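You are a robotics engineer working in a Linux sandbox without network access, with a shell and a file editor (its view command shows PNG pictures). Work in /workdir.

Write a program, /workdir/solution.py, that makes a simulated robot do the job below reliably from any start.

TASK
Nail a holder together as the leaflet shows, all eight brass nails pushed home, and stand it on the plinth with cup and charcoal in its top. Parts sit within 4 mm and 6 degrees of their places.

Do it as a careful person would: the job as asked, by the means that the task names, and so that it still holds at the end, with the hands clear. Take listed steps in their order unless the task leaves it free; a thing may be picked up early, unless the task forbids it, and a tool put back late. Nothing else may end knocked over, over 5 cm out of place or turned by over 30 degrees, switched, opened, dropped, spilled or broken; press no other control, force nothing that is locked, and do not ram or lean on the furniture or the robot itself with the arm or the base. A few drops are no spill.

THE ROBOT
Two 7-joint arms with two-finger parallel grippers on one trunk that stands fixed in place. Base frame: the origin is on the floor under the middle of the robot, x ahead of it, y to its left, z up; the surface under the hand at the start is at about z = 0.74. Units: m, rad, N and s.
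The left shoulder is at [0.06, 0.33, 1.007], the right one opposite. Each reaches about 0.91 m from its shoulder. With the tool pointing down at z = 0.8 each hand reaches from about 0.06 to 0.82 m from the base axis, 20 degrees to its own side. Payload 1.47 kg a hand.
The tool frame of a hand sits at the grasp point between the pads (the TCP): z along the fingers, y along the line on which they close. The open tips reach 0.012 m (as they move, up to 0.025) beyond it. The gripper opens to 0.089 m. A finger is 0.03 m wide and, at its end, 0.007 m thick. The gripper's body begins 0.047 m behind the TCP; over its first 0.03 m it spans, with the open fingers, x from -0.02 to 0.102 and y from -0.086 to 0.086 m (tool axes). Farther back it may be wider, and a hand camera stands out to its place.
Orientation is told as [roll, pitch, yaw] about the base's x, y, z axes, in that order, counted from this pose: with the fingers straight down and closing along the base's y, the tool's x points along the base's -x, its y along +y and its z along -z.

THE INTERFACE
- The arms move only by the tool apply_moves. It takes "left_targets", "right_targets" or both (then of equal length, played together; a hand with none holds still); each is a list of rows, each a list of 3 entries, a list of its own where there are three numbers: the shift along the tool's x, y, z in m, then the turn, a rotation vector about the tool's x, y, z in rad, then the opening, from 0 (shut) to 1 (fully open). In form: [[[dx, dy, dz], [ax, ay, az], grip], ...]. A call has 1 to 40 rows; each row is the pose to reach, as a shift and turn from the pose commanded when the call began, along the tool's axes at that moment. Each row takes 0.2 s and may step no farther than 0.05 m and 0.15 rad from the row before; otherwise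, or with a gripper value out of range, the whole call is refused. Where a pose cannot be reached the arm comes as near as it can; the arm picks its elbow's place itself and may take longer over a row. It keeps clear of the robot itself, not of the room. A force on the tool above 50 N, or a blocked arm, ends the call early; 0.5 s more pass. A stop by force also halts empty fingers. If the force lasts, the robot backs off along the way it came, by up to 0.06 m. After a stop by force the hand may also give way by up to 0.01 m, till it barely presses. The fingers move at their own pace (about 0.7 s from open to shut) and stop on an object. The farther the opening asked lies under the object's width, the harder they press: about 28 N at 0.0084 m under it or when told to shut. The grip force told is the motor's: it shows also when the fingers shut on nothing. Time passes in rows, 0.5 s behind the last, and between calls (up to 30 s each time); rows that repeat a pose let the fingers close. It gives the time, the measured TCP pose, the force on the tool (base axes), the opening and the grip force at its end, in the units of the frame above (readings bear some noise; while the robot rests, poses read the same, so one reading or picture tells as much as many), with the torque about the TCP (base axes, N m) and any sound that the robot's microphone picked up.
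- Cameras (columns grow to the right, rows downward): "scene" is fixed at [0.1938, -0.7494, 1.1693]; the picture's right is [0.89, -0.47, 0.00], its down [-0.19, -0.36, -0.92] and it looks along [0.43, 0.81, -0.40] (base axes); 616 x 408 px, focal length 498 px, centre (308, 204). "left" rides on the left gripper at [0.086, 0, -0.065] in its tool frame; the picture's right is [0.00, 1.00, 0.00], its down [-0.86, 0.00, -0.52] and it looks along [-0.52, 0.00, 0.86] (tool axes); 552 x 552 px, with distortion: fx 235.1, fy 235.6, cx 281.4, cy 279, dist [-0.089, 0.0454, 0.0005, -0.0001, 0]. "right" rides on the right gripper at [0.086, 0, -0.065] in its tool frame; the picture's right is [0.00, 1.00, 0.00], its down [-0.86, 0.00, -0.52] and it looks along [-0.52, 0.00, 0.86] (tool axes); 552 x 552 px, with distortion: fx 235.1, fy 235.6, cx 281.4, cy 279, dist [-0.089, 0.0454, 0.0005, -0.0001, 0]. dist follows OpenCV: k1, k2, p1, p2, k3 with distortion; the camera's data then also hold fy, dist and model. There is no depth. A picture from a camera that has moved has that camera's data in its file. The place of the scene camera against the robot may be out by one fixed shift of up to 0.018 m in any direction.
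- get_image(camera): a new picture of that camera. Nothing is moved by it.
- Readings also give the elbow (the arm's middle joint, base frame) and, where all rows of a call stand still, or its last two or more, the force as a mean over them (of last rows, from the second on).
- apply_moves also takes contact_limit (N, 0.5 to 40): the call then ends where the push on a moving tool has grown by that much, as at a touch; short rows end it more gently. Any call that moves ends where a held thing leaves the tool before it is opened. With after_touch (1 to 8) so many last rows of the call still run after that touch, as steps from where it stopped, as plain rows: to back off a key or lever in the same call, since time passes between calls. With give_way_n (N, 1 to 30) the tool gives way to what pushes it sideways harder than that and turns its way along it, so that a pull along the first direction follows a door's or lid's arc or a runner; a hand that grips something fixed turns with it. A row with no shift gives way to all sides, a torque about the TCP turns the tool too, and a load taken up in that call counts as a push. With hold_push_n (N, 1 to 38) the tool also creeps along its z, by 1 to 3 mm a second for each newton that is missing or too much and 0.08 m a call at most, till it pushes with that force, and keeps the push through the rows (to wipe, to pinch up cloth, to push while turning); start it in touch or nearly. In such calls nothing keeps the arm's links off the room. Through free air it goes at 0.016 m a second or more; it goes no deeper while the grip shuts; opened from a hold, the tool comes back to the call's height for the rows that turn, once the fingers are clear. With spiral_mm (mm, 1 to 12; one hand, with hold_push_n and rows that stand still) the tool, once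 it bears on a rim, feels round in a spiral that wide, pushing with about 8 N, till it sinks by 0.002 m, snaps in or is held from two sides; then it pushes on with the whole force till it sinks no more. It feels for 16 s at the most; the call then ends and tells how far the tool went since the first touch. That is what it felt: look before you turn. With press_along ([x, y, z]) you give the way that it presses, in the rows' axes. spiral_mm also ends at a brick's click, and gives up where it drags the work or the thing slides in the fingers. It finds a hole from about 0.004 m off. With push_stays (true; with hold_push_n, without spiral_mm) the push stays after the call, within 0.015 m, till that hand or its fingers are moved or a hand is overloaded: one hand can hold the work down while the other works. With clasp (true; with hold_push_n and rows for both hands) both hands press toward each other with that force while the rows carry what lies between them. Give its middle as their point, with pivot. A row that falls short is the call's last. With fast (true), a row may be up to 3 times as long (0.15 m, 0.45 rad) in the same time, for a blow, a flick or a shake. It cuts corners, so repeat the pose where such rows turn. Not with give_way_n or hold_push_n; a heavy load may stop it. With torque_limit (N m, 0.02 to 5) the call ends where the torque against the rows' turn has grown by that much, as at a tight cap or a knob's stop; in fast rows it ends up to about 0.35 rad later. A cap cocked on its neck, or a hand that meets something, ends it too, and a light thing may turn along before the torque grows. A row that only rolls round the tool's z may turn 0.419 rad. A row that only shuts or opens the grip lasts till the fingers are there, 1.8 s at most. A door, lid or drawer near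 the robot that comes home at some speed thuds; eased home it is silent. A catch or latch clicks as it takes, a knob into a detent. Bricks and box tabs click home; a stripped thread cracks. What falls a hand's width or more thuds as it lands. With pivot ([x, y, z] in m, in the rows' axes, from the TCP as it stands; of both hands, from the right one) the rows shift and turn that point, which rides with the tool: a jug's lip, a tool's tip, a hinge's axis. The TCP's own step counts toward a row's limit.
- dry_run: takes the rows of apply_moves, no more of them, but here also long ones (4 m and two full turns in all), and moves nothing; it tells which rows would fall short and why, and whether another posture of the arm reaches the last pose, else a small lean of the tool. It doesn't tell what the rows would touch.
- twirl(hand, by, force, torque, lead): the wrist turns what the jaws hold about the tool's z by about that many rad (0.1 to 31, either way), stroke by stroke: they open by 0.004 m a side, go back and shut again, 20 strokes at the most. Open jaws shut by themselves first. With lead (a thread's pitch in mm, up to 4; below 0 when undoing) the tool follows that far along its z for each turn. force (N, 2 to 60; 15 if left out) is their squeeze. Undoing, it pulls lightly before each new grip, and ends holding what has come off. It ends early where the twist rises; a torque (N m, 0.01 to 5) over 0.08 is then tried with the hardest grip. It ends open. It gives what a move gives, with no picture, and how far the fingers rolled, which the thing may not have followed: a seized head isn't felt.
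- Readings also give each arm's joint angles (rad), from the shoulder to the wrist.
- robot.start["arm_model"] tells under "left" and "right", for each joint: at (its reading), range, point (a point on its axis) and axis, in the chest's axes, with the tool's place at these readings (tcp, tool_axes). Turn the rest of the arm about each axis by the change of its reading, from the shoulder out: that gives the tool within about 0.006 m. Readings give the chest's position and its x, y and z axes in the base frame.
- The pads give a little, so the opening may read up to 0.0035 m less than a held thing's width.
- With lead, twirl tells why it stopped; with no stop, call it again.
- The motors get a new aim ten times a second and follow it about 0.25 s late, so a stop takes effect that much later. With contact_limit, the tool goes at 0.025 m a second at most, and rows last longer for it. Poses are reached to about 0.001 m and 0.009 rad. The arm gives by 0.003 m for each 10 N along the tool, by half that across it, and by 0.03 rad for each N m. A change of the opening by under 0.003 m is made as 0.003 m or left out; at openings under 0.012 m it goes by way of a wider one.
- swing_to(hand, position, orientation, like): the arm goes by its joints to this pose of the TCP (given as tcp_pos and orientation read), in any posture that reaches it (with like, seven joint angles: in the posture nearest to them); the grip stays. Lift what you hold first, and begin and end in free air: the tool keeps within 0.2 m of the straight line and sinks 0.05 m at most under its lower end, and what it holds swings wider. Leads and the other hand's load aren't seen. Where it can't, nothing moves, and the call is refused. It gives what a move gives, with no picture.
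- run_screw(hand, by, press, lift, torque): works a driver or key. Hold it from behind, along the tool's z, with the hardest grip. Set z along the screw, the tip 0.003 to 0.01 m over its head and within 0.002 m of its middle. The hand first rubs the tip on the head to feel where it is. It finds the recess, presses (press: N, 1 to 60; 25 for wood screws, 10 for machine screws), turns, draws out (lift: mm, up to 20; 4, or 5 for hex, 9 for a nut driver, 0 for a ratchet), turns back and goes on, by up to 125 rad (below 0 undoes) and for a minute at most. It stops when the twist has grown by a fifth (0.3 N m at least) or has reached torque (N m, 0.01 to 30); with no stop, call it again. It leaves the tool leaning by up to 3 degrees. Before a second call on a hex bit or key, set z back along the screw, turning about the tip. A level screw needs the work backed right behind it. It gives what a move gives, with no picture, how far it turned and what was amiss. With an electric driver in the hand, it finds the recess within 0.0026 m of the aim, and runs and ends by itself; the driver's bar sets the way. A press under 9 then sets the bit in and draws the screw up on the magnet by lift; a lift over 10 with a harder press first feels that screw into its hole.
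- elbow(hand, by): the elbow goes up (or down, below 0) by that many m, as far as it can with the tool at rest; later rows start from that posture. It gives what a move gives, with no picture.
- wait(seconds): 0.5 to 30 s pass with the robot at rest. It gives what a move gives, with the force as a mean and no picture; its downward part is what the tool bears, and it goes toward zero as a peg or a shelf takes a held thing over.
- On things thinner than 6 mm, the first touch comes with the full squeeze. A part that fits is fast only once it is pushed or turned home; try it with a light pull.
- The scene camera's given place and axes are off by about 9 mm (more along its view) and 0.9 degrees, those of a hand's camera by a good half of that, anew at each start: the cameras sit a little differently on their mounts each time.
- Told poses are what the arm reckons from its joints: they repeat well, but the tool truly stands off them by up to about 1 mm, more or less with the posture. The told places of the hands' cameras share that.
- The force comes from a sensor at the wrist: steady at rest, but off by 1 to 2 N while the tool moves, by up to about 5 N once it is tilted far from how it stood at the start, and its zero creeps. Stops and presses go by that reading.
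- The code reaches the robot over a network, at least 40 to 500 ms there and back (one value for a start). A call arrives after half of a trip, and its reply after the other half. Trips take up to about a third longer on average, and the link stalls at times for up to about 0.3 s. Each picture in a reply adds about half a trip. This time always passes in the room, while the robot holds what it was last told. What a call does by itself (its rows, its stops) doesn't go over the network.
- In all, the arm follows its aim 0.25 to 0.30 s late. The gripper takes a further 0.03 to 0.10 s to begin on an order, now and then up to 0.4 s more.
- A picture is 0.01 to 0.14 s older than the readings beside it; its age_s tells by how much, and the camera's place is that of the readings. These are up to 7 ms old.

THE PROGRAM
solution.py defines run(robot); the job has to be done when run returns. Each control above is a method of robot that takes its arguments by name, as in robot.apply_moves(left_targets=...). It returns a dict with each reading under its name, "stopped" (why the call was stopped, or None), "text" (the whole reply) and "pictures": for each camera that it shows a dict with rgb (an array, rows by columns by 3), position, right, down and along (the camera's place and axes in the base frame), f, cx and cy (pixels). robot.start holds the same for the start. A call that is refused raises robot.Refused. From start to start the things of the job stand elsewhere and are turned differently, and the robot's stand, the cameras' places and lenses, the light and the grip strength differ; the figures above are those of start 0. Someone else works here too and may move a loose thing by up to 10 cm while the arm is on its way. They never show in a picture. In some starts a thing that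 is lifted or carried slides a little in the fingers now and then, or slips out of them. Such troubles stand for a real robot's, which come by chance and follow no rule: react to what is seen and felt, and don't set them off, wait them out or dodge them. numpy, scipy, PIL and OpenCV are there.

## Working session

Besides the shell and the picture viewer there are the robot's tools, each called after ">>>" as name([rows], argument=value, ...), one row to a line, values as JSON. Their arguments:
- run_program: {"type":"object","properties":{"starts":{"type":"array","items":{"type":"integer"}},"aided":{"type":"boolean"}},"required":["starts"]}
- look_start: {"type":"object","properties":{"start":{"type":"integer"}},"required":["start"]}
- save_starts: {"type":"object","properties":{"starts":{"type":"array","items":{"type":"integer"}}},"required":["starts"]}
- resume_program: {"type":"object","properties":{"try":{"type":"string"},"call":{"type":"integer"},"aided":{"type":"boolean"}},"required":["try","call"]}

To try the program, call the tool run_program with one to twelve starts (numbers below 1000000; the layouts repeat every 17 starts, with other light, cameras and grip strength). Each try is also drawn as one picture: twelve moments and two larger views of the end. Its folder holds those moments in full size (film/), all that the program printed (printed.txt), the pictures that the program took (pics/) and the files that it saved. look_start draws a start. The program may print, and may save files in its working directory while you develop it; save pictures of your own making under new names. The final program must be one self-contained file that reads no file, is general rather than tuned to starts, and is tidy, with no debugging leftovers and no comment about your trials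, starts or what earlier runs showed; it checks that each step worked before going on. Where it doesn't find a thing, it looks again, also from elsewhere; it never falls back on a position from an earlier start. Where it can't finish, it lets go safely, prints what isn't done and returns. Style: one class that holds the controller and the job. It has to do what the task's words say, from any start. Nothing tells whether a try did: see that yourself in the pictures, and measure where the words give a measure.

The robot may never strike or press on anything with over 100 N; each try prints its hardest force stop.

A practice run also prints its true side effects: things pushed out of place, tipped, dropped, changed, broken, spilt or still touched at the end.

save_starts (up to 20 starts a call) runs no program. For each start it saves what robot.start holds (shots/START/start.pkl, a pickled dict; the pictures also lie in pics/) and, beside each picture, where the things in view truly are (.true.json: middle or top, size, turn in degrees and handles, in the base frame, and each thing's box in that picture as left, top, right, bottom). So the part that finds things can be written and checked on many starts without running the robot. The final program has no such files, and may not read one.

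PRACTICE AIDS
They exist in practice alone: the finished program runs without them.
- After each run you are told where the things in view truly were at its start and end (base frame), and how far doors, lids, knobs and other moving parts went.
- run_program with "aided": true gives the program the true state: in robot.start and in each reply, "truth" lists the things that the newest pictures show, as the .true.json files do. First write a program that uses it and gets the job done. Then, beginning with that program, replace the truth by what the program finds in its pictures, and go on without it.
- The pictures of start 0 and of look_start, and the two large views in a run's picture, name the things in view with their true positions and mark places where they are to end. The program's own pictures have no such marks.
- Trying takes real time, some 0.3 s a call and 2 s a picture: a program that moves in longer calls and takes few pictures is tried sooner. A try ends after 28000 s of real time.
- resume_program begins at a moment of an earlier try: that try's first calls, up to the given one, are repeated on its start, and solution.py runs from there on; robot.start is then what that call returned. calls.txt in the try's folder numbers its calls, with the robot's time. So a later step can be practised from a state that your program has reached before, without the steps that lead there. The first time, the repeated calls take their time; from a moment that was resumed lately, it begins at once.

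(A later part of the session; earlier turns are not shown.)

View /workdir/runs/002_start1/pics/000_scene.png

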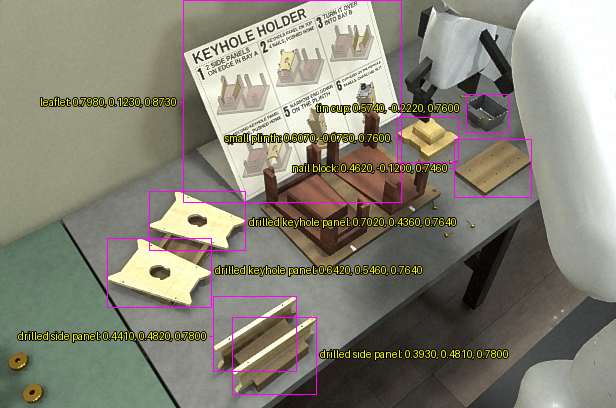

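View /workdir/runs/002_start1/pics/000_left.png

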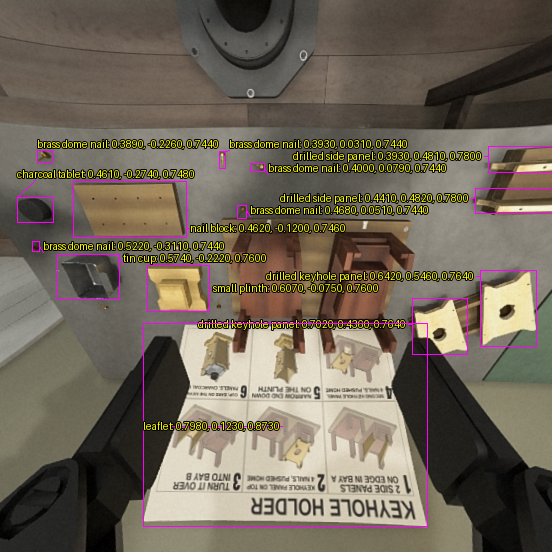

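```bash
cd /workdir && mkdir -p dev tmp && cat > dev/survey.py <<'E'
import json,pickle,numpy as np,cv2
for s in range(17):
    th={}
    for c in ['scene','left','right']:
        for t in json.load(open(f'shots/{s}/pics/000_{c}.true.json'))['things']:
            th[(t['name'],tuple(t['centre']))]=t
    d=pickle.load(open(f'shots/{s}/start.pkl','rb'))
    print('==',s,d['left_tcp_pos'],d['right_tcp_pos'],d['pictures']['scene']['position'],d['chest position'], d['pictures']['left']['f'],d['pictures']['left']['rgb'].shape, d['pictures']['left'].get('dist'), d['pictures']['left'].get('model'))
    nails=[]
    for k in sorted(th):
        t=th[k]
        if 'dome nail' in t['name']: nails.append((t['centre'],t['yaw'],t['tilt']))
        else: print('  ',t['name'],t['centre'],t['size'],t['yaw'],t['tilt'],t['foot_top_z'],{a:b for a,b in t.items() if a not in('name','centre','size','yaw','tilt','foot_top_z','box')})
    print('   nails',len(nails),nails)
E
python3 dev/survey.py | cut -c1-420
```

```text
== 0 [0.4422, 0.1352, 1.0485] [0.5094, -0.3183, 1.0397] [ 0.1938 -0.7494  1.1693] [0.0001, -0.0002, 1.0069] 235.1 (552, 552, 3) [-0.089   0.0454  0.0005 -0.0001  0.    ] radial
   charcoal tablet [0.487, -0.308, 0.748] [0.033, 0.033, 0.016] 15.0 0 [0.74, 0.756] {}
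   drilled keyhole panel [0.603, 0.369, 0.764] [0.158, 0.096, 0.008] 173.0 0 [0.76, 0.767] {}
   drilled keyhole panel [0.618, 0.493, 0.764] [0.158, 0.096, 0.008] 173.0 0 [0.76, 0.767] {}
   drilled side panel [0.418, 0.355, 0.78] [0.152, 0.066, 0.008] -90.0 90 [0.743, 0.818] {}
   drilled side panel [0.466, 0.355, 0.78] [0.152, 0.066, 0.008] -90.0 90 [0.743, 0.818] {}
   nail block [0.462, -0.17, 0.746] [0.15, 0.08, 0.013] -90.0 0 [0.74, 0.753] {}
   slotted block [0.442, 0.355, 0.754] [0.1, 0.084, 0.028] -90.0 0 [0.74, 0.768] {}
   small plinth [0.582, -0.112, 0.76] [0.092, 0.092, 0.041] -143.0 0 [0.74, 0.781] {}
   tin cup [0.433, -0.009, 0.76] [0.084, 0.072, 0.04] 56.0 0 [0.74, 0.78] {}
   nails 7 [([0.396, 0.097, 0.744], -157.0, 90), ([0.419, -0.341, 0.744], 139.0, 90), ([0.427, 0.167, 0.744], 12.0, 90), ([0.605, -0.25, 0.744], -136.0, 90), ([0.659, -0.259, 0.744], 104.0, 90), ([0.663, -0.347, 0.744], -26.0, 90), ([0.769, -0.264, 0.744], -87.0, 90)]
== 1 [0.4471, 0.1207, 1.0555] [0.4704, -0.2164, 0.9939] [0.0568 0.6666 1.576 ] [0.0001, -0.0001, 1.007] 235.1 (552, 552, 3) [-0.089   0.0454  0.0005 -0.0001  0.    ] radial
   charcoal tablet [0.461, -0.274, 0.748] [0.033, 0.033, 0.016] -50.0 0 [0.74, 0.756] {}
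   drilled keyhole panel [0.642, 0.546, 0.764] [0.158, 0.096, 0.008] -152.0 0 [0.76, 0.767] {}
   drilled keyhole panel [0.702, 0.436, 0.764] [0.158, 0.096, 0.008] -152.0 0 [0.76, 0.767] {}
   drilled side panel [0.393, 0.481, 0.78] [0.152, 0.066, 0.008] -88.0 90 [0.743, 0.818] {}
   drilled side panel [0.441, 0.482, 0.78] [0.152, 0.066, 0.008] -88.0 90 [0.743, 0.818] {}
   leaflet [0.798, 0.123, 0.873] [0.42, 0.193, 0.265] -91.0 0 [0.74, 1.005] {}
   nail block [0.462, -0.12, 0.746] [0.15, 0.08, 0.013] -90.0 0 [0.74, 0.753] {}
   small plinth [0.607, -0.075, 0.76] [0.092, 0.092, 0.041] -90.0 0 [0.74, 0.781] {}
   tin cup [0.574, -0.222, 0.76] [0.084, 0.072, 0.04] 88.0 0 [0.74, 0.78] {}
   nails 6 [([0.389, -0.226, 0.744], -62.0, 90), ([0.393, 0.031, 0.744], -4.0, 90), ([0.4, 0.079, 0.744], -108.0, 90), ([0.468, 0.051, 0.744], -33.0, 90), ([0.522, -0.311, 0.744], 138.0, 90), ([0.524, -0.069, 0.744], -119.0, 90)]
== 2 [0.436, 0.1554, 1.0451] [0.4208, -0.1931, 1.0808] [0.1448 0.2621 1.8202] [-0.0001, 0.0, 1.007] 235.1 (552, 552, 3) [-0.089   0.0454  0.0005 -0.0001  0.    ] radial
   charcoal tablet [0.546, -0.2, 0.748] [0.033, 0.033, 0.016] -102.0 0 [0.74, 0.756] {}
   drilled keyhole panel [0.55, 0.413, 0.764] [0.158, 0.096, 0.008] 180.0 0 [0.76, 0.767] {}
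   drilled keyhole panel [0.55, 0.538, 0.764] [0.158, 0.096, 0.008] 180.0 0 [0.76, 0.767] {}
   drilled side panel [0.366, 0.443, 0.78] [0.152, 0.066, 0.008] -72.0 90 [0.743, 0.818] {}
   drilled side panel [0.412, 0.458, 0.78] [0.152, 0.066, 0.008] -72.0 90 [0.743, 0.818] {}
   leaflet [0.753, 0.157, 0.873] [0.42, 0.193, 0.265] -90.0 0 [0.74, 1.005] {}
   nail block [0.412, -0.12, 0.746] [0.15, 0.08, 0.013] -90.0 0 [0.74, 0.753] {}
   slotted block [0.389, 0.451, 0.754] [0.1, 0.084, 0.028] -72.0 0 [0.74, 0.768] {}
   small plinth [0.564, -0.067, 0.76] [0.092, 0.092, 0.041] -80.0 0 [0.74, 0.781] {}
   tin cup [0.633, -0.209, 0.76] [0.084, 0.072, 0.04] 63.0 0 [0.74, 0.78] {}
   nails 6 [([0.345, 0.03, 0.744], 135.0, 90), ([0.384, 0.086, 0.744], 111.0, 90), ([0.423, -0.254, 0.744], 9.0, 90), ([0.476, -0.147, 0.744], -92.0, 90), ([0.521, -0.263, 0.744], 100.0, 90), ([0.555, -0.15, 0.744], 74.0, 90)]
== 3 [0.4585, 0.0667, 0.993] [0.5, -0.277, 1.0002] [0.0344 0.725  1.3675] [0.0001, 0.0001, 1.007] 235.1 (552, 552, 3) [-0.089   0.0454  0.0005 -0.0001  0.    ] radial
   charcoal tablet [0.576, -0.337, 0.748] [0.033, 0.033, 0.016] 176.0 0 [0.74, 0.756] {}
   drilled keyhole panel [0.642, 0.291, 0.764] [0.158, 0.096, 0.008] 179.0 0 [0.76, 0.767] {}
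   drilled keyhole panel [0.644, 0.416, 0.764] [0.158, 0.096, 0.008] 179.0 0 [0.76, 0.767] {}
   drilled side panel [0.469, 0.322, 0.78] [0.152, 0.066, 0.008] -74.0 90 [0.743, 0.818] {}
   drilled side panel [0.515, 0.335, 0.78] [0.152, 0.066, 0.008] -74.0 90 [0.743, 0.818] {}
   nail block [0.512, -0.22, 0.746] [0.15, 0.08, 0.013] -90.0 0 [0.74, 0.753] {}
   slotted block [0.492, 0.329, 0.754] [0.1, 0.084, 0.028] -74.0 0 [0.74, 0.768] {}
   small plinth [0.663, -0.139, 0.76] [0.092, 0.092, 0.041] 70.0 0 [0.74, 0.781] {}
   tin cup [0.669, -0.343, 0.76] [0.084, 0.072, 0.04] 102.0 0 [0.74, 0.78] {}
   nails 7 [([0.433, -0.318, 0.744], -173.0, 90), ([0.436, -0.114, 0.744], -171.0, 90), ([0.457, -0.171, 0.744], 82.0, 90), ([0.458, -0.213, 0.744], -114.0, 90), ([0.478, 0.081, 0.744], -156.0, 90), ([0.573, -0.115, 0.744], -175.0, 90), ([0.595, -0.278, 0.744], 109.0, 90)]
== 4 [0.4541, 0.0904, 1.0393] [0.3608, -0.2896, 1.0931] [ 0.1736 -0.8637  1.2288] [-0.0, 0.0, 1.0071] 235.1 (552, 552, 3) [-0.089   0.0454  0.0005 -0.0001  0.    ] radial
   charcoal tablet [0.302, -0.4, 0.748] [0.033, 0.033, 0.016] -149.0 0 [0.74, 0.756] {}
   drilled keyhole panel [0.498, 0.289, 0.764] [0.158, 0.096, 0.008] 179.0 0 [0.76, 0.767] {}
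   drilled keyhole panel [0.5, 0.414, 0.764] [0.158, 0.096, 0.008] 179.0 0 [0.76, 0.767] {}
   drilled side panel [0.312, 0.294, 0.78] [0.152, 0.066, 0.008] -99.0 90 [0.743, 0.818] {}
   drilled side panel [0.359, 0.286, 0.78] [0.152, 0.066, 0.008] -99.0 90 [0.743, 0.818] {}
   leaflet [0.699, 0.044, 0.873] [0.42, 0.193, 0.265] -89.0 0 [0.74, 1.005] {}
   small plinth [0.305, 0.037, 0.76] [0.092, 0.092, 0.041] -8.0 0 [0.74, 0.781] {}
   tin cup [0.602, -0.26, 0.76] [0.084, 0.072, 0.04] -100.0 0 [0.74, 0.78] {}
   nails 8 [([0.291, -0.293, 0.744], -16.0, 90), ([0.439, -0.459, 0.744], 161.0, 90), ([0.441, -0.268, 0.744], 112.0, 90), ([0.441, -0.168, 0.744], -63.0, 90), ([0.47, -0.223, 0.744], 168.0, 90), ([0.527, -0.173, 0.744], -132.0, 90), ([0.533, -0.225, 0.744], 133.0, 90), ([0.668, -0.354, 0.744], 66.0, 90)]
== 5 [0.4575, 0.0721, 1.0337] [0.3884, -0.2518, 1.064] [0.1323 0.804  1.4604] [-0.0001, 0.0001, 1.0071] 235.1 (552, 552, 3) [-0.089   0.0454  0.0005 -0.0001  0.    ] radial
   charcoal tablet [0.566, -0.285, 0.748] [0.033, 0.033, 0.016] 1.0 0 [0.74, 0.756] {}
   drilled keyhole panel [0.474, 0.342, 0.764] [0.158, 0.096, 0.008] 180.0 0 [0.76, 0.767] {}
   drilled keyhole panel [0.475, 0.467, 0.764] [0.158, 0.096, 0.008] 180.0 0 [0.76, 0.767] {}
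   drilled side panel [0.304, 0.421, 0.78] [0.152, 0.066, 0.008] -81.0 90 [0.743, 0.818] {}
   drilled side panel [0.352, 0.428, 0.78] [0.152, 0.066, 0.008] -81.0 90 [0.743, 0.818] {}
   leaflet [0.694, 0.096, 0.873] [0.42, 0.193, 0.265] -92.0 0 [0.74, 1.005] {}
   nail block [0.361, -0.243, 0.746] [0.15, 0.08, 0.013] -90.0 0 [0.74, 0.753] {}
   small plinth [0.504, -0.115, 0.76] [0.092, 0.092, 0.041] 163.0 0 [0.74, 0.781] {}
   tin cup [0.49, -0.268, 0.76] [0.084, 0.072, 0.04] -102.0 0 [0.74, 0.78] {}
   nails 7 [([0.281, 0.126, 0.744], -56.0, 90), ([0.288, 0.015, 0.744], -150.0, 90), ([0.29, -0.113, 0.744], 168.0, 90), ([0.336, -0.018, 0.744], 91.0, 90), ([0.337, -0.072, 0.744], 64.0, 90), ([0.355, -0.322, 0.744], 171.0, 90), ([0.381, -0.107, 0.744], 59.0, 90)]
== 6 [0.4544, 0.0889, 1.0095] [0.4528, -0.2809, 1.0283] [-0.008  -0.4947  1.6062] [0.0, 0.0001, 1.0071] 235.1 (552, 552, 3) [-0.089   0.0454  0.0005 -0.0001  0.    ] radial
   charcoal tablet [0.274, -0.036, 0.748] [0.033, 0.033, 0.016] -171.0 0 [0.74, 0.756] {}
   drilled keyhole panel [0.438, 0.431, 0.764] [0.158, 0.096, 0.008] -180.0 0 [0.76, 0.767] {}
   drilled keyhole panel [0.439, 0.306, 0.764] [0.158, 0.096, 0.008] -180.0 0 [0.76, 0.767] {}
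   drilled side panel [0.255, 0.388, 0.78] [0.152, 0.066, 0.008] -105.0 90 [0.743, 0.818] {}
   drilled side panel [0.301, 0.376, 0.78] [0.152, 0.066, 0.008] -105.0 90 [0.743, 0.818] {}
   leaflet [0.648, 0.046, 0.873] [0.42, 0.193, 0.265] -91.0 0 [0.74, 1.005] {}
   small plinth [0.435, -0.163, 0.76] [0.092, 0.092, 0.041] -102.0 0 [0.74, 0.781] {}
   tin cup [0.443, -0.294, 0.76] [0.084, 0.072, 0.04] -149.0 0 [0.74, 0.78] {}
   nails 8 [([0.229, -0.036, 0.744], 139.0, 90), ([0.247, 0.079, 0.744], -152.0, 90), ([0.264, 0.039, 0.744], 52.0, 90), ([0.28, -0.381, 0.744], 114.0, 90), ([0.299, -0.119, 0.744], 6.0, 90), ([0.315, -0.332, 0.744], 86.0, 90), ([0.366, -0.433, 0.744], -115.0, 90), ([0.619, -0.268, 0.744], 135.0, 90)]
== 7 [0.4623, 0.0209, 1.0523] [0.368, -0.2806, 1.0794] [ 0.0074 -0.8517  1.2145] [-0.0001, 0.0001, 1.0071] 235.1 (552, 552, 3) [-0.089   0.0454  0.0005 -0.0001  0.    ] radial
   charcoal tablet [0.305, -0.149, 0.748] [0.033, 0.033, 0.016] -34.0 0 [0.74, 0.756] {}
   drilled keyhole panel [0.529, 0.422, 0.764] [0.158, 0.096, 0.008] -179.0 0 [0.76, 0.767] {}
   drilled keyhole panel [0.531, 0.297, 0.764] [0.158, 0.096, 0.008] -179.0 0 [0.76, 0.767] {}
   drilled side panel [0.287, 0.211, 0.78] [0.152, 0.066, 0.008] -90.0 90 [0.743, 0.818] {}
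   drilled side panel [0.335, 0.212, 0.78] [0.152, 0.066, 0.008] -90.0 90 [0.743, 0.818] {}
   leaflet [0.697, -0.001, 0.873] [0.42, 0.193, 0.265] -90.0 0 [0.74, 1.005] {}
   small plinth [0.554, -0.366, 0.76] [0.092, 0.092, 0.041] 125.0 0 [0.74, 0.781] {}
   tin cup [0.31, -0.447, 0.76] [0.084, 0.072, 0.04] -51.0 0 [0.74, 0.78] {}
   nails 8 [([0.282, -0.205, 0.744], 149.0, 90), ([0.333, -0.028, 0.744], 120.0, 90), ([0.346, 0.036, 0.744], -70.0, 90), ([0.434, -0.407, 0.744], 148.0, 90), ([0.444, -0.348, 0.744], -159.0, 90), ([0.459, -0.247, 0.744], 76.0, 90), ([0.504, -0.27, 0.744], 52.0, 90), ([0.557, -0.265, 0.744], -73.0, 90)]
== 8 [0.429, 0.1737, 1.0029] [0.4079, -0.2192, 1.0346] [0.0096 0.7697 1.4462] [0.0001, 0.0002, 1.0071] 235.1 (552, 552, 3) [-0.089   0.0454  0.0005 -0.0001  0.    ] radial
   charcoal tablet [0.663, -0.2, 0.748] [0.033, 0.033, 0.016] 134.0 0 [0.74, 0.756] {}
   drilled keyhole panel [0.595, 0.613, 0.764] [0.158, 0.096, 0.008] -167.0 0 [0.76, 0.767] {}
   drilled keyhole panel [0.622, 0.491, 0.764] [0.158, 0.096, 0.008] -167.0 0 [0.76, 0.767] {}
   drilled side panel [0.406, 0.506, 0.78] [0.152, 0.066, 0.008] -98.0 90 [0.743, 0.818] {}
   drilled side panel [0.454, 0.499, 0.78] [0.152, 0.066, 0.008] -98.0 90 [0.743, 0.818] {}
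   leaflet [0.786, 0.197, 0.873] [0.42, 0.193, 0.265] -90.0 0 [0.74, 1.005] {}
   nail block [0.462, -0.07, 0.746] [0.15, 0.08, 0.013] -90.0 0 [0.74, 0.753] {}
   slotted block [0.43, 0.503, 0.754] [0.1, 0.084, 0.028] -98.0 0 [0.74, 0.768] {}
   small plinth [0.579, -0.049, 0.76] [0.092, 0.092, 0.041] 25.0 0 [0.74, 0.781] {}
   tin cup [0.48, -0.244, 0.76] [0.084, 0.072, 0.04] 152.0 0 [0.74, 0.78] {}
   nails 6 [([0.384, -0.089, 0.744], 168.0, 90), ([0.395, 0.179, 0.744], -130.0, 90), ([0.396, -0.149, 0.744], -124.0, 90), ([0.408, 0.142, 0.744], 91.0, 90), ([0.468, 0.156, 0.744], 64.0, 90), ([0.579, -0.165, 0.744], -121.0, 90)]
== 9 [0.3899, 0.04, 1.0867] [0.3694, -0.2794, 1.073] [ 0.0076 -0.3942  1.6796] [-0.0, -0.0, 1.007] 235.1 (552, 552, 3) [-0.089   0.0454  0.0005 -0.0001  0.    ] radial
   charcoal tablet [0.455, -0.393, 0.748] [0.033, 0.033, 0.016] 168.0 0 [0.74, 0.756] {}
   drilled keyhole panel [0.558, 0.344, 0.764] [0.158, 0.096, 0.008] 170.0 0 [0.76, 0.767] {}
   drilled keyhole panel [0.58, 0.467, 0.764] [0.158, 0.096, 0.008] 170.0 0 [0.76, 0.767] {}
   drilled side panel [0.367, 0.338, 0.78] [0.152, 0.066, 0.008] -104.0 90 [0.743, 0.818] {}
   drilled side panel [0.414, 0.326, 0.78] [0.152, 0.066, 0.008] -104.0 90 [0.743, 0.818] {}
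   leaflet [0.746, 0.04, 0.873] [0.42, 0.193, 0.265] -90.0 0 [0.74, 1.005] {}
   nail block [0.412, -0.22, 0.746] [0.15, 0.08, 0.013] -90.0 0 [0.74, 0.753] {}
   slotted block [0.39, 0.332, 0.754] [0.1, 0.084, 0.028] -104.0 0 [0.74, 0.768] {}
   small plinth [0.553, -0.188, 0.76] [0.092, 0.092, 0.041] -77.0 0 [0.74, 0.781] {}
   tin cup [0.642, -0.362, 0.76] [0.084, 0.072, 0.04] 169.0 0 [0.74, 0.78] {}
   nails 6 [([0.342, -0.306, 0.744], -82.0, 90), ([0.351, 0.01, 0.744], -23.0, 90), ([0.353, -0.35, 0.744], 29.0, 90), ([0.387, 0.049, 0.744], 7.0, 90), ([0.39, -0.083, 0.744], -47.0, 90), ([0.411, -0.363, 0.744], 56.0, 90)]
== 10 [0.3828, 0.0835, 1.0873] [0.3628, -0.2875, 1.0942] [ 0.1407 -0.821   1.2805] [-0.0001, -0.0002, 1.007] 235.1 (552, 552, 3) [-0.089   0.0454  0.0005 -0.0001  0.    ] radial
   charcoal tablet [0.413, -0.065, 0.748] [0.033, 0.033, 0.016] 28.0 0 [0.74, 0.756] {}
   drilled keyhole panel [0.603, 0.417, 0.764] [0.158, 0.096, 0.008] -169.0 0 [0.76, 0.767] {}
   drilled keyhole panel [0.628, 0.295, 0.764] [0.158, 0.096, 0.008] -169.0 0 [0.76, 0.767] {}
   drilled side panel [0.423, 0.328, 0.78] [0.152, 0.066, 0.008] -98.0 90 [0.743, 0.818] {}
   drilled side panel [0.47, 0.322, 0.78] [0.152, 0.066, 0.008] -98.0 90 [0.743, 0.818] {}
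   nail block [0.462, -0.27, 0.746] [0.15, 0.08, 0.013] -90.0 0 [0.74, 0.753] {}
   slotted block [0.447, 0.325, 0.754] [0.1, 0.084, 0.028] -98.0 0 [0.74, 0.768] {}
   small plinth [0.576, -0.227, 0.76] [0.092, 0.092, 0.041] -96.0 0 [0.74, 0.781] {}
   tin cup [0.566, -0.368, 0.76] [0.084, 0.072, 0.04] -112.0 0 [0.74, 0.78] {}
   nails 3 [([0.555, -0.468, 0.744], -173.0, 90), ([0.641, -0.38, 0.744], -63.0, 90), ([0.683, -0.445, 0.744], 176.0, 90)]
== 11 [0.4368, 0.1534, 1.0044] [0.4358, -0.2577, 1.0942] [0.0982 0.9607 1.1321] [0.0, -0.0001, 1.0071] 235.1 (552, 552, 3) [-0.089   0.0454  0.0005 -0.0001  0.    ] radial
   charcoal tablet [0.551, -0.22, 0.748] [0.033, 0.033, 0.016] -46.0 0 [0.74, 0.756] {}
   drilled keyhole panel [0.661, 0.369, 0.764] [0.158, 0.096, 0.008] 177.0 0 [0.76, 0.767] {}
   drilled keyhole panel [0.667, 0.494, 0.764] [0.158, 0.096, 0.008] 177.0 0 [0.76, 0.767] {}
   drilled side panel [0.409, 0.354, 0.78] [0.152, 0.066, 0.008] -74.0 90 [0.743, 0.818] {}
   drilled side panel [0.455, 0.367, 0.78] [0.152, 0.066, 0.008] -74.0 90 [0.743, 0.818] {}
   slotted block [0.432, 0.361, 0.754] [0.1, 0.084, 0.028] -74.0 0 [0.74, 0.768] {}
   small plinth [0.622, -0.12, 0.76] [0.092, 0.092, 0.041] -68.0 0 [0.74, 0.781] {}
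   tin cup [0.764, -0.303, 0.76] [0.084, 0.072, 0.04] -80.0 0 [0.74, 0.78] {}
   nails 8 [([0.394, -0.055, 0.744], -99.0, 90), ([0.394, -0.017, 0.744], 137.0, 90), ([0.437, -0.298, 0.744], -67.0, 90), ([0.451, -0.05, 0.744], 160.0, 90), ([0.508, -0.304, 0.744], -155.0, 90), ([0.513, -0.042, 0.744], 134.0, 90), ([0.621, -0.334, 0.744], -76.0, 90), ([0.668, -0.254, 0.744], 112.0, 90)]
== 12 [0.4097, 0.2154, 1.0414] [0.3674, -0.1369, 1.0904] [ 0.2825 -0.7382  1.805 ] [0.0001, 0.0001, 1.007] 235.1 (552, 552, 3) [-0.089   0.0454  0.0005 -0.0001  0.    ] radial
   charcoal tablet [0.757, -0.245, 0.748] [0.033, 0.033, 0.016] -87.0 0 [0.74, 0.756] {}
   drilled keyhole panel [0.727, 0.553, 0.764] [0.158, 0.096, 0.008] -172.0 0 [0.76, 0.767] {}
   drilled keyhole panel [0.744, 0.429, 0.764] [0.158, 0.096, 0.008] -172.0 0 [0.76, 0.767] {}
   drilled side panel [0.564, 0.391, 0.78] [0.152, 0.066, 0.008] -105.0 90 [0.743, 0.818] {}
   drilled side panel [0.61, 0.378, 0.78] [0.152, 0.066, 0.008] -105.0 90 [0.743, 0.818] {}
   nail block [0.612, -0.12, 0.746] [0.15, 0.08, 0.013] -90.0 0 [0.74, 0.753] {}
   slotted block [0.587, 0.384, 0.754] [0.1, 0.084, 0.028] -105.0 0 [0.74, 0.768] {}
   small plinth [0.742, -0.065, 0.76] [0.092, 0.092, 0.041] 16.0 0 [0.74, 0.781] {}
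   tin cup [0.9, -0.221, 0.76] [0.084, 0.072, 0.04] 8.0 0 [0.74, 0.78] {}
   nails 0 []
== 13 [0.4165, 0.2014, 1.0599] [0.4351, -0.1582, 1.0547] [0.063  0.9171 1.1895] [-0.0001, -0.0001, 1.007] 235.1 (552, 552, 3) [-0.089   0.0454  0.0005 -0.0001  0.    ] radial
   charcoal tablet [0.764, -0.184, 0.748] [0.033, 0.033, 0.016] 31.0 0 [0.74, 0.756] {}
   drilled keyhole panel [0.586, 0.57, 0.764] [0.158, 0.096, 0.008] -178.0 0 [0.76, 0.767] {}
   drilled keyhole panel [0.59, 0.445, 0.764] [0.158, 0.096, 0.008] -178.0 0 [0.76, 0.767] {}
   drilled side panel [0.416, 0.496, 0.78] [0.152, 0.066, 0.008] -87.0 90 [0.743, 0.818] {}
   drilled side panel [0.464, 0.499, 0.78] [0.152, 0.066, 0.008] -87.0 90 [0.743, 0.818] {}
   leaflet [0.79, 0.203, 0.873] [0.42, 0.193, 0.265] -89.0 0 [0.74, 1.005] {}
   nail block [0.462, -0.07, 0.746] [0.15, 0.08, 0.013] -90.0 0 [0.74, 0.753] {}
   slotted block [0.44, 0.498, 0.754] [0.1, 0.084, 0.028] -87.0 0 [0.74, 0.768] {}
   small plinth [0.615, -0.002, 0.76] [0.092, 0.092, 0.041] -100.0 0 [0.74, 0.781] {}
   tin cup [0.614, -0.116, 0.76] [0.084, 0.072, 0.04] -180.0 0 [0.74, 0.78] {}
   nails 5 [([0.374, -0.158, 0.744], 139.0, 90), ([0.41, -0.071, 0.744], -61.0, 90), ([0.436, 0.034, 0.744], -126.0, 90), ([0.438, 0.164, 0.744], 141.0, 90), ([0.514, 0.049, 0.744], -73.0, 90)]
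== 14 [0.4623, 0.0234, 1.0492] [0.3809, -0.2629, 1.0949] [ 0.1974 -0.0075  1.8438] [-0.0, 0.0002, 1.007] 235.1 (552, 552, 3) [-0.089   0.0454  0.0005 -0.0001  0.    ] radial
   charcoal tablet [0.807, -0.391, 0.748] [0.033, 0.033, 0.016] 48.0 0 [0.74, 0.756] {}
   drilled keyhole panel [0.681, 0.275, 0.764] [0.158, 0.096, 0.008] 179.0 0 [0.76, 0.767] {}
   drilled keyhole panel [0.684, 0.4, 0.764] [0.158, 0.096, 0.008] 179.0 0 [0.76, 0.767] {}
   drilled side panel [0.479, 0.351, 0.78] [0.152, 0.066, 0.008] -91.0 90 [0.743, 0.818] {}
   drilled side panel [0.527, 0.351, 0.78] [0.152, 0.066, 0.008] -91.0 90 [0.743, 0.818] {}
   leaflet [0.846, -0.01, 0.873] [0.42, 0.193, 0.265] -90.0 0 [0.74, 1.005] {}
   nail block [0.512, -0.27, 0.746] [0.15, 0.08, 0.013] -90.0 0 [0.74, 0.753] {}
   slotted block [0.503, 0.351, 0.754] [0.1, 0.084, 0.028] -91.0 0 [0.74, 0.768] {}
   small plinth [0.647, -0.223, 0.76] [0.092, 0.092, 0.041] -89.0 0 [0.74, 0.781] {}
   tin cup [0.651, -0.368, 0.76] [0.084, 0.072, 0.04] 107.0 0 [0.74, 0.78] {}
   nails 5 [([0.429, -0.405, 0.744], -147.0, 90), ([0.431, -0.074, 0.744], 157.0, 90), ([0.457, -0.122, 0.744], -79.0, 90), ([0.481, -0.443, 0.744], -43.0, 90), ([0.514, -0.384, 0.744], 12.0, 90)]
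== 15 [0.46, 0.0516, 0.9973] [0.4278, -0.3197, 1.0205] [0.1586 0.8311 1.1092] [-0.0001, -0.0001, 1.007] 235.1 (552, 552, 3) [-0.089   0.0454  0.0005 -0.0001  0.    ] radial
   charcoal tablet [0.603, -0.37, 0.748] [0.033, 0.033, 0.016] -173.0 0 [0.74, 0.756] {}
   drilled keyhole panel [0.647, 0.442, 0.764] [0.158, 0.096, 0.008] -172.0 0 [0.76, 0.767] {}
   drilled keyhole panel [0.664, 0.318, 0.764] [0.158, 0.096, 0.008] -172.0 0 [0.76, 0.767] {}
   drilled side panel [0.459, 0.371, 0.78] [0.152, 0.066, 0.008] -67.0 90 [0.743, 0.818] {}
   drilled side panel [0.503, 0.39, 0.78] [0.152, 0.066, 0.008] -67.0 90 [0.743, 0.818] {}
   nail block [0.506, -0.211, 0.746] [0.15, 0.08, 0.013] -84.0 0 [0.74, 0.753] {}
   slotted block [0.481, 0.381, 0.754] [0.1, 0.084, 0.028] -67.0 0 [0.74, 0.768] {}
   small plinth [0.648, -0.163, 0.76] [0.092, 0.092, 0.041] 37.0 0 [0.74, 0.781] {}
   tin cup [0.752, -0.343, 0.76] [0.084, 0.072, 0.04] 5.0 0 [0.74, 0.78] {}
   nails 7 [([0.414, -0.114, 0.744], 107.0, 90), ([0.441, 0.059, 0.744], 58.0, 90), ([0.456, -0.345, 0.744], 38.0, 90), ([0.467, 0.132, 0.744], -37.0, 90), ([0.505, -0.126, 0.743], -172.0, 76), ([0.536, -0.424, 0.744], 54.0, 90), ([0.555, -0.113, 0.744], -53.0, 90)]
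== 16 [0.4617, 0.0391, 0.9928] [0.3981, -0.289, 1.0641] [0.152  0.697  1.5194] [-0.0002, 0.0001, 1.0071] 235.1 (552, 552, 3) [-0.089   0.0454  0.0005 -0.0001  0.    ] radial
   charcoal tablet [0.465, -0.074, 0.748] [0.033, 0.033, 0.016] -33.0 0 [0.74, 0.756] {}
   drilled keyhole panel [0.708, 0.446, 0.764] [0.158, 0.096, 0.008] -180.0 0 [0.76, 0.767] {}
   drilled keyhole panel [0.709, 0.321, 0.764] [0.158, 0.096, 0.008] -180.0 0 [0.76, 0.767] {}
   drilled side panel [0.463, 0.305, 0.78] [0.152, 0.066, 0.008] -79.0 90 [0.743, 0.818] {}
   drilled side panel [0.51, 0.314, 0.78] [0.152, 0.066, 0.008] -79.0 90 [0.743, 0.818] {}
   leaflet [0.837, 0.045, 0.873] [0.42, 0.193, 0.265] -91.0 0 [0.74, 1.005] {}
   nail block [0.512, -0.22, 0.746] [0.15, 0.08, 0.013] -90.0 0 [0.74, 0.753] {}
   slotted block [0.487, 0.31, 0.754] [0.1, 0.084, 0.028] -79.0 0 [0.74, 0.768] {}
   small plinth [0.571, -0.371, 0.76] [0.092, 0.092, 0.041] 79.0 0 [0.74, 0.781] {}
   tin cup [0.757, -0.342, 0.76] [0.084, 0.072, 0.04] -25.0 0 [0.74, 0.78] {}
   nails 5 [([0.426, -0.125, 0.744], 163.0, 90), ([0.433, -0.274, 0.744], -73.0, 90), ([0.474, 0.013, 0.744], 59.0, 90), ([0.48, 0.189, 0.744], -100.0, 90), ([0.6, -0.28, 0.744], 175.0, 90)]
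```

```bash
cd /workdir && python3 -c "
import cv2,numpy as np
ims=[cv2.resize(cv2.imread(f'shots/{s}/pics/000_scene.png'),(616,408)) for s in range(2,14)]
cv2.imwrite('tmp/m.png',np.vstack([np.hstack(ims[i*3:i*3+3]) for i in range(4)]))
"
```

```text
(no output)
```

View /workdir/tmp/m.png

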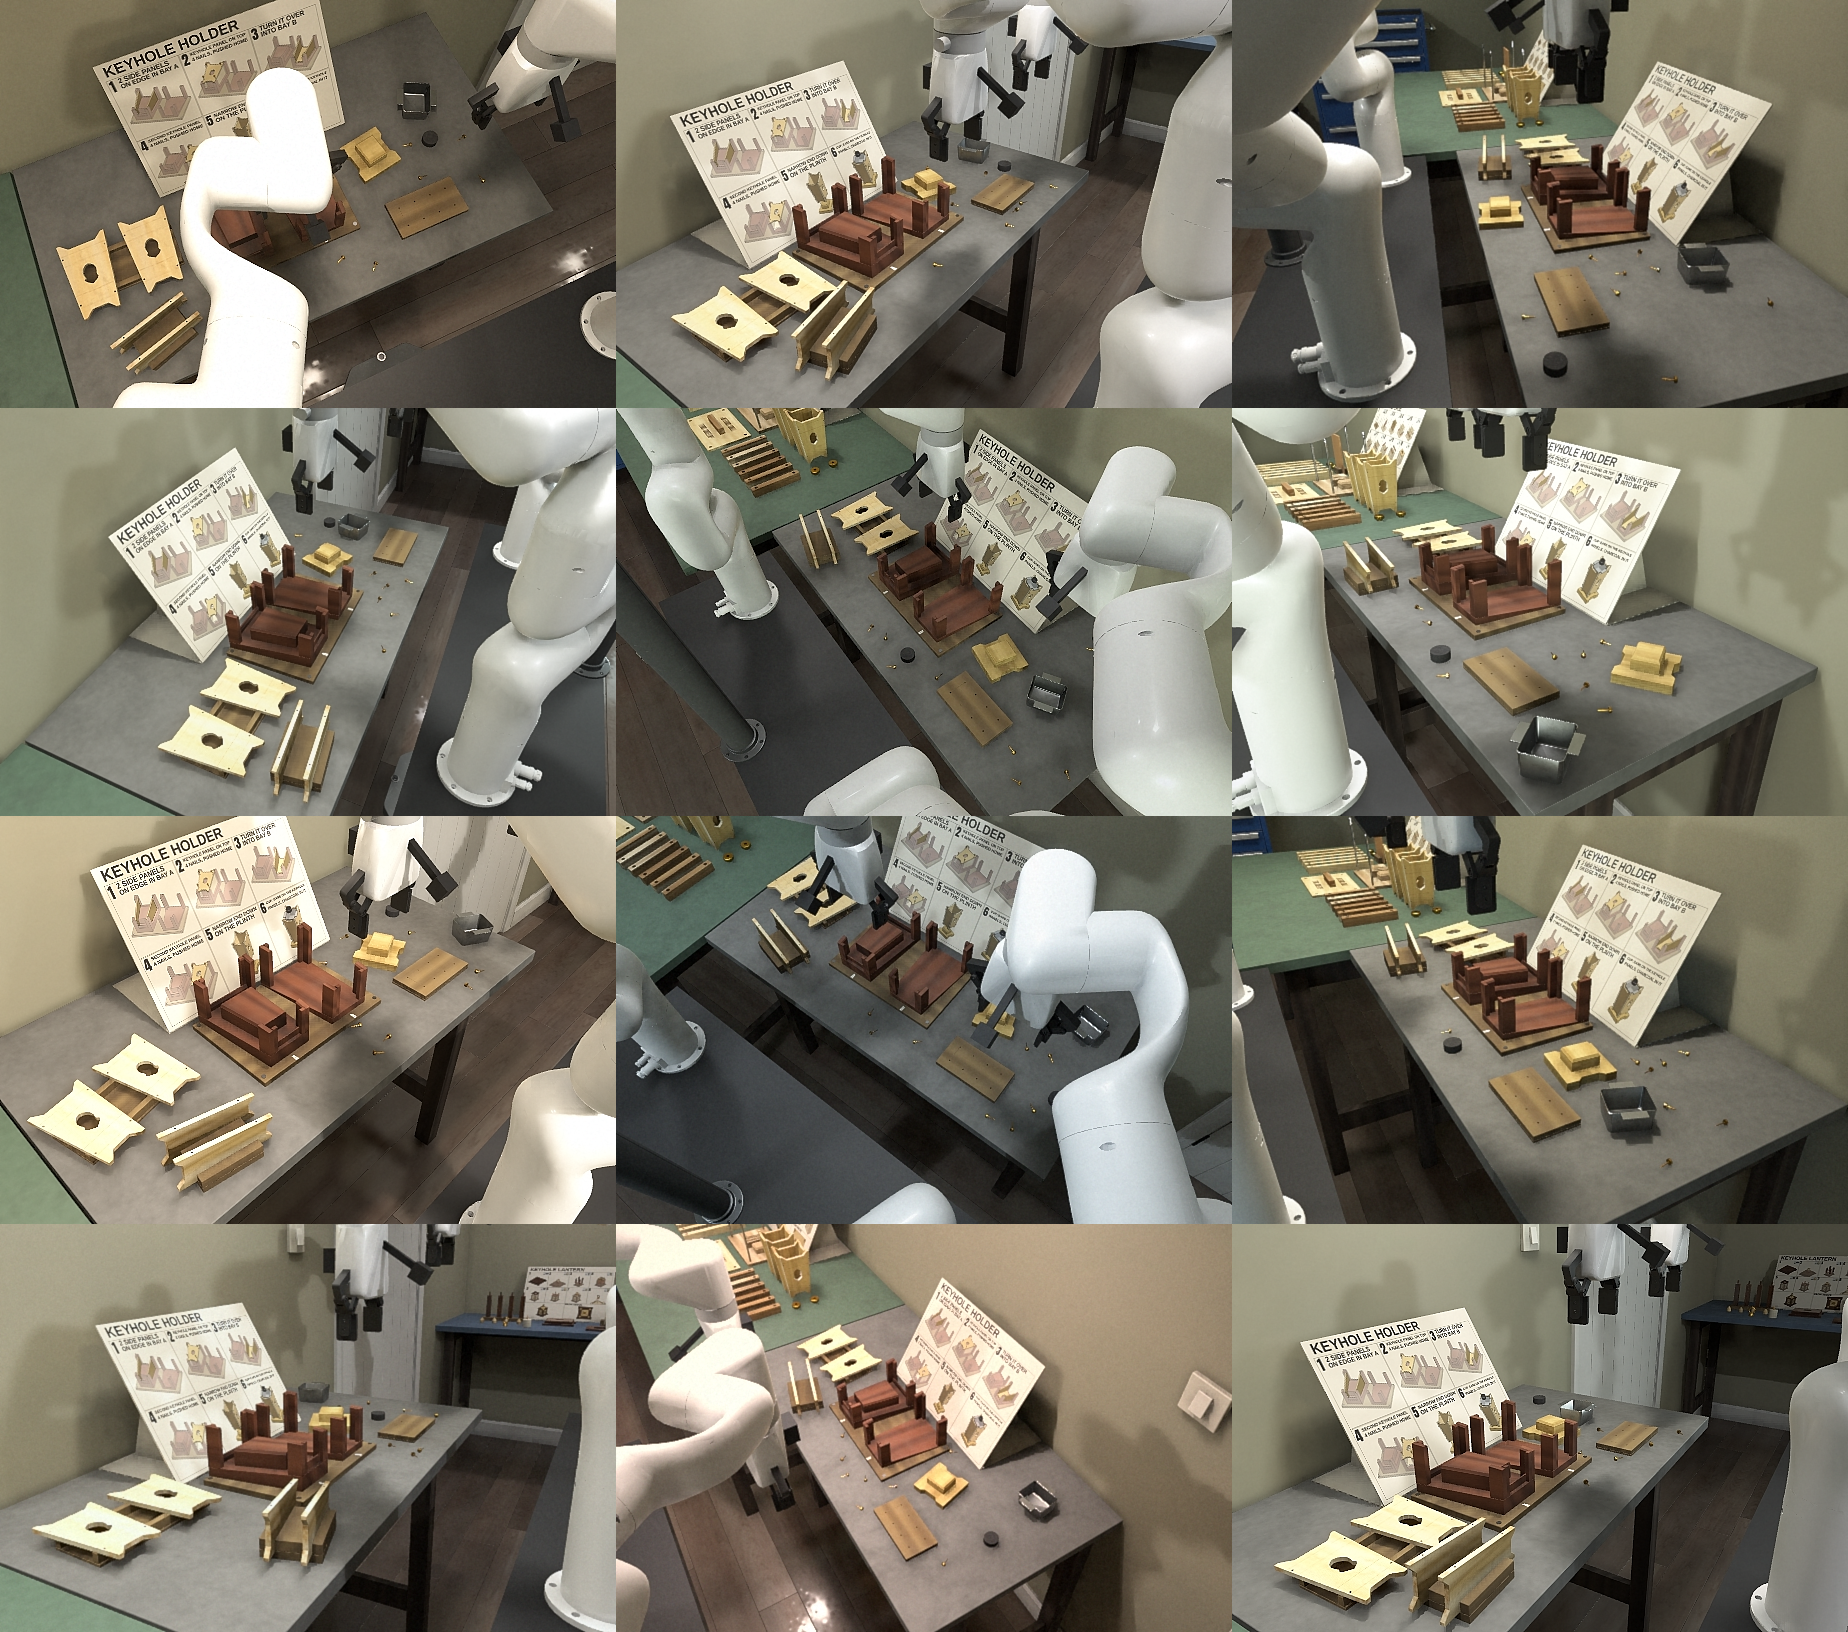

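```bash
cd /workdir && cat > dev/base0.py <<'E'
import numpy as np, cv2, pickle, time
from scipy.spatial.transform import Rotation as Rot
R0 = np.diag([-1.0, 1.0, -1.0])
def rot(v): return Rot.from_rotvec(np.asarray(v, float)).as_matrix()
def rx(a): return rot([a, 0, 0])
def ry(a): return rot([0, a, 0])
def rz(a): return rot([0, 0, a])
def rvec(R): return Rot.from_matrix(R).as_rotvec()
D=np.pi/180
class B:
    def __init__(s, robot):
        s.r = robot; s.last = dict(robot.start); s.g = {'left':1.0,'right':1.0}; s.n=0; s.pics=[]
    def pose(s, h):
        return np.array(s.last[h+'_tcp_pos']), Rot.from_euler('xyz', s.last[h+'_orientation']).as_matrix() @ R0
    def upd(s, rep):
        s.last.update(rep); return rep
    def rows(s,h,p,R,g,step=0.045,astep=0.13):
        p0,R0_=s.pose(h)
        d=R0_.T@(np.asarray(p)-p0); w=rvec(R0_.T@R)
        n=int(max(1,np.ceil(np.linalg.norm(d)/step),np.ceil(np.linalg.norm(w)/astep)))
        return [[list(map(float,d*(i+1)/n)),list(map(float,w*(i+1)/n)),float(g)] for i in range(n)]
    def move(s, h, p=None, R=None, g=None, step=0.045, astep=0.13, hold=0, **kw):
        p0,R0_=s.pose(h)
        if p is None: p=p0
        if R is None: R=R0_
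        if g is not None: s.g[h]=g
        rows=s.rows(h,p,R,s.g[h],step,astep); rows+= [rows[-1]]*hold
        rep=s.upd(s.r.apply_moves(**{h+'_targets':rows},**kw))
        p1,R1=s.pose(h)
        print('move',h,np.round(p,4),'err',np.round((p1-p)*1000,1),np.round(rvec(R1@R.T),3),'F',rep[h+'_force'],'w',rep[h+'_width'],rep['stopped'],'q',rep[h+'_joint angles'],'t',rep['clock'])
        return rep
    def pic(s, c, name=None):
        rep=s.r.get_image(camera=c); p=dict(rep['pictures'][c]); p['name']=name; p['cam']=c
        if c!='scene': p['tcp'],p['R']=s.pose(c); p['width']=s.last[c+'_width']
        p['truth']=rep.get('truth')
        pickle.dump(p,open(f'p{s.n:03d}.pkl','wb')); s.n+=1
        s.lastpic=rep
        return p
    def aim(s,h,target,dist,yaw=0,pitch=31*D,roll=0):
        R=rz(yaw)@rx(roll)@ry(pitch)@R0
        al=R@np.array([-0.515,0,0.857]); cam=np.asarray(target)-al*dist
        return cam-R@np.array([0.086,0,-0.065]),R
E
cat dev/base0.py > solution.py; cat >> solution.py <<'E'
def run(robot):
    b=B(robot)
    print([k for k in dir(robot) if not k.startswith('_')])
    rep=b.move('left',[0.5,0.12,1.0],R0)
    print(rep['text']); print(rep.keys(), list(rep['pictures'].keys()))
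    b.pic('left'); print(b.lastpic['text'], b.lastpic.keys())
    for t in b.lastpic.get('truth',[]): print(t)
    # leaflet
    for y in (0.2,0.1,0.0):
        b.move('left',[0.66,y,0.99],ry(-10*D)@R0); b.pic('left')
    for y in (0.0,0.1,0.2):
        b.move('left',[0.68,y,0.93],ry(10*D)@R0); b.pic('left')
    for y in (0.19,0.11,0.04):
        for pitch in (31,0):
            p,R=b.aim('left',[0.58,y,0.78],0.2,0,pitch*D); b.move('left',p,R); b.pic('left')
    for y in (0.04,0.19):
        for yaw in (-80,80):
            b.move('left',[0.55,y,0.98],rz(yaw*D)@R0)
            p,R=b.aim('left',[0.58,y,0.78],0.22,yaw*D,-5*D); b.move('left',p,R); b.pic('left')
            b.move('left',[0.55,y,0.98],R0)
    for tg in ([0.44,0.355,0.79],[0.603,0.369,0.767]):
        for pitch,dist in ((31,0.13),(0,0.17)):
            p,R=b.aim('left',tg,dist,0,pitch*D); b.move('left',p+[0,0,0.05],R); b.move('left',p,R); b.pic('left')
    b.move('left',[0.45,0.355,0.98],R0)
    p,R=b.aim('left',[0.42,0.355,0.78],0.18,0,-35*D); b.move('left',p+[0,0,0.1],R); b.move('left',p,R); b.pic('left')
    b.move('left',[0.40,0.355,0.98],R0)
    for tg in ([0.582,-0.112,0.77],[0.433,-0.009,0.77],[0.462,-0.17,0.753],[0.419,-0.341,0.744]):
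        for pitch,dist in ((31,0.12),(0,0.14)):
            p,R=b.aim('right',tg,dist,0,pitch*D); b.move('right',p+[0,0,0.09],R); b.move('right',p+[0,0,0.03*(tg[2]>0.76)],R); b.pic('right')
        b.move('right',p+[0,0,0.15],R)
E
```

```text
(no output)
```

>>> run_program(starts=[0], aided=true)

```text
start 0: the program ran to its end; ended at 126 s after 87 calls; force stops 0; side effects: none; picture: runs/003_start0/film.png
truly, at the start (base frame, m): small plinth middle [0.582, -0.112, 0.76], turned -143.0 degrees; drilled side panel middle [0.466, 0.355, 0.78], turned -90.0 degrees; drilled side panel middle [0.418, 0.355, 0.78], turned -90.0 degrees; drilled keyhole panel middle [0.603, 0.369, 0.764], turned 173.0 degrees; drilled keyhole panel middle [0.618, 0.493, 0.764], turned 173.0 degrees; tin cup middle [0.433, -0.009, 0.76], turned 56.0 degrees; charcoal tablet middle [0.487, -0.308, 0.748], turned 15.0 degrees; brass dome nail middle [0.419, -0.341, 0.744], turned 139.0 degrees; brass dome nail middle [0.769, -0.264, 0.744], turned -87.0 degrees; brass dome nail middle [0.659, -0.259, 0.744], turned 104.0 degrees; brass dome nail middle [0.396, 0.097, 0.744], turned -157.0 degrees; brass dome nail middle [0.663, -0.347, 0.744], turned -26.0 degrees; brass dome nail middle [0.427, 0.167, 0.744], turned 12.0 degrees; brass dome nail middle [0.605, -0.25, 0.744], turned -136.0 degrees; nail block middle [0.462, -0.17, 0.746], turned -90.0 degrees; slotted block middle [0.442, 0.355, 0.754], turned -90.0 degrees
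truly, at the end (base frame, m): small plinth middle [0.582, -0.112, 0.76], turned -143.0 degrees; drilled side panel middle [0.466, 0.355, 0.78], turned -90.0 degrees; drilled side panel middle [0.418, 0.355, 0.78], turned -90.0 degrees; drilled keyhole panel middle [0.603, 0.369, 0.764], turned 173.0 degrees; drilled keyhole panel middle [0.618, 0.493, 0.764], turned 173.0 degrees; tin cup middle [0.433, -0.009, 0.76], turned 56.0 degrees; charcoal tablet middle [0.487, -0.308, 0.748], turned 15.0 degrees; brass dome nail middle [0.419, -0.341, 0.744], turned 139.0 degrees; brass dome nail middle [0.769, -0.264, 0.744], turned -87.0 degrees; brass dome nail middle [0.659, -0.259, 0.744], turned 104.0 degrees; brass dome nail middle [0.396, 0.097, 0.744], turned -157.0 degrees; brass dome nail middle [0.663, -0.347, 0.744], turned -26.0 degrees; brass dome nail middle [0.427, 0.167, 0.744], turned 12.0 degrees; brass dome nail middle [0.605, -0.25, 0.744], turned -136.0 degrees; slotted block middle [0.442, 0.355, 0.754], turned -90.0 degrees; nail block middle [0.462, -0.17, 0.746], turned -90.0 degrees
ne q [-1.895, -1.489, 1.292, 1.288, 1.524, 2.344, 3.058] t 99.1
move right [ 0.4732 -0.009   0.82  ] err [ 3.9 -3.9 34.1] [ 0.    -0.024  0.007] F [0.4, 0.1, 0.1] w 0.0887 None q [-1.871, -1.529, 1.349, 1.323, 1.545, 2.311, 3.061] t 100.3
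move right [ 0.4469 -0.009   0.915 ] err [ 0.5 -0.2  0.4] [ 0.005 -0.005  0.003] F [0.0, 0.1, -0.1] w 0.0887 None q [-1.41, -1.665, 1.107, 1.885, 1.522, 2.035, 2.995] t 102.4
move right [ 0.4469 -0.009   0.855 ] err [-0.4 -0.4  0. ] [-0.005  0.004 -0.004] F [0.1, 0.3, 0.0] w 0.0887 None q [-1.349, -1.714, 1.239, 1.948, 1.58, 1.934, 3.012] t 103.6
move right [ 0.4469 -0.009   0.975 ] err [-0.1  0.6  0.6] [-0.004 -0.     0.007] F [0.2, 0.3, 0.0] w 0.0887 None q [-1.447, -1.522, 1.051, 1.768, 1.4, 2.068, 3.004] t 105.5
move right [ 0.5022 -0.17    0.863 ] err [-0.4 -0.3 -0.9] [ 0.006 -0.002 -0.002] F [0.1, -0.3, 0.1] w 0.0887 None q [-2.004, -1.471, 1.408, 1.492, 1.253, 2.239, 2.674] t 107.5
move right [ 0.5022 -0.17    0.773 ] err [ 0.2 -0.2 -0.3] [-0.003 -0.    -0.001] F [0.3, 0.3, -0.1] w 0.0887 None q [-1.979, -1.599, 1.511, 1.543, 1.374, 2.126, 2.693] t 108.8
move right [ 0.4759 -0.17    0.898 ] err [-0.3  0.8  0.4] [ 0.     0.    -0.003] F [-0.1, 0.3, -0.2] w 0.0887 None q [-1.543, -1.623, 1.176, 2.115, 1.405, 1.934, 2.608] t 111.2
move right [ 0.4759 -0.17    0.808 ] err [ 0.1 -0.6 -0.4] [ 0.002  0.004 -0.001] F [0.3, 0.2, 0.2] w 0.0887 None q [-1.466, -1.672, 1.4, 2.201, 1.552, 1.772, 2.623] t 112.7
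move right [ 0.4759 -0.17    0.958 ] err [-0.4  0.5 -0.9] [ 0.002 -0.003  0.007] F [0.3, 0.4, 0.0] w 0.0887 None q [-1.56, -1.482, 1.1, 2.028, 1.269, 1.943, 2.609] t 115.5
move right [ 0.4592 -0.341   0.854 ] err [-0.2  0.3  1.1] [-0.002 -0.002  0.001] F [0.1, 0.6, 0.1] w 0.0887 None q [-2.073, -1.443, 1.449, 1.819, 1.007, 2.028, 2.264] t 118.2
move right [ 0.4592 -0.341   0.764 ] err [-0.7 -0.8  0.3] [-0.002  0.005 -0.008] F [0.1, 0.3, 0.4] w 0.0887 None q [-2.073, -1.55, 1.599, 1.854, 1.159, 1.918, 2.3] t 119.6
move right [ 0.4329 -0.341   0.889 ] err [0.  0.9 0.2] [ 0.004 -0.003  0.002] F [0.0, 0.2, 0.0] w 0.0887 None q [-1.686, -1.508, 1.204, 2.384, 1.262, 1.773, 2.166] t 121.9
move right [ 0.4329 -0.341   0.799 ] err [-0.2 -1.5 -0.1] [-0.002 -0.002 -0.   ] F [-0.2, -0.3, 0.6] w 0.0887 None q [-1.644, -1.59, 1.449, 2.466, 1.489, 1.658, 2.171] t 123.5
move right [ 0.4329 -0.341   0.949 ] err [0.5 0.6 0.5] [-0.005  0.004  0.   ] F [0.3, 0.4, 0.0] w 0.0887 None q [-1.73, -1.44, 1.072, 2.281, 1.127, 1.848, 2.176] t 125.6
```

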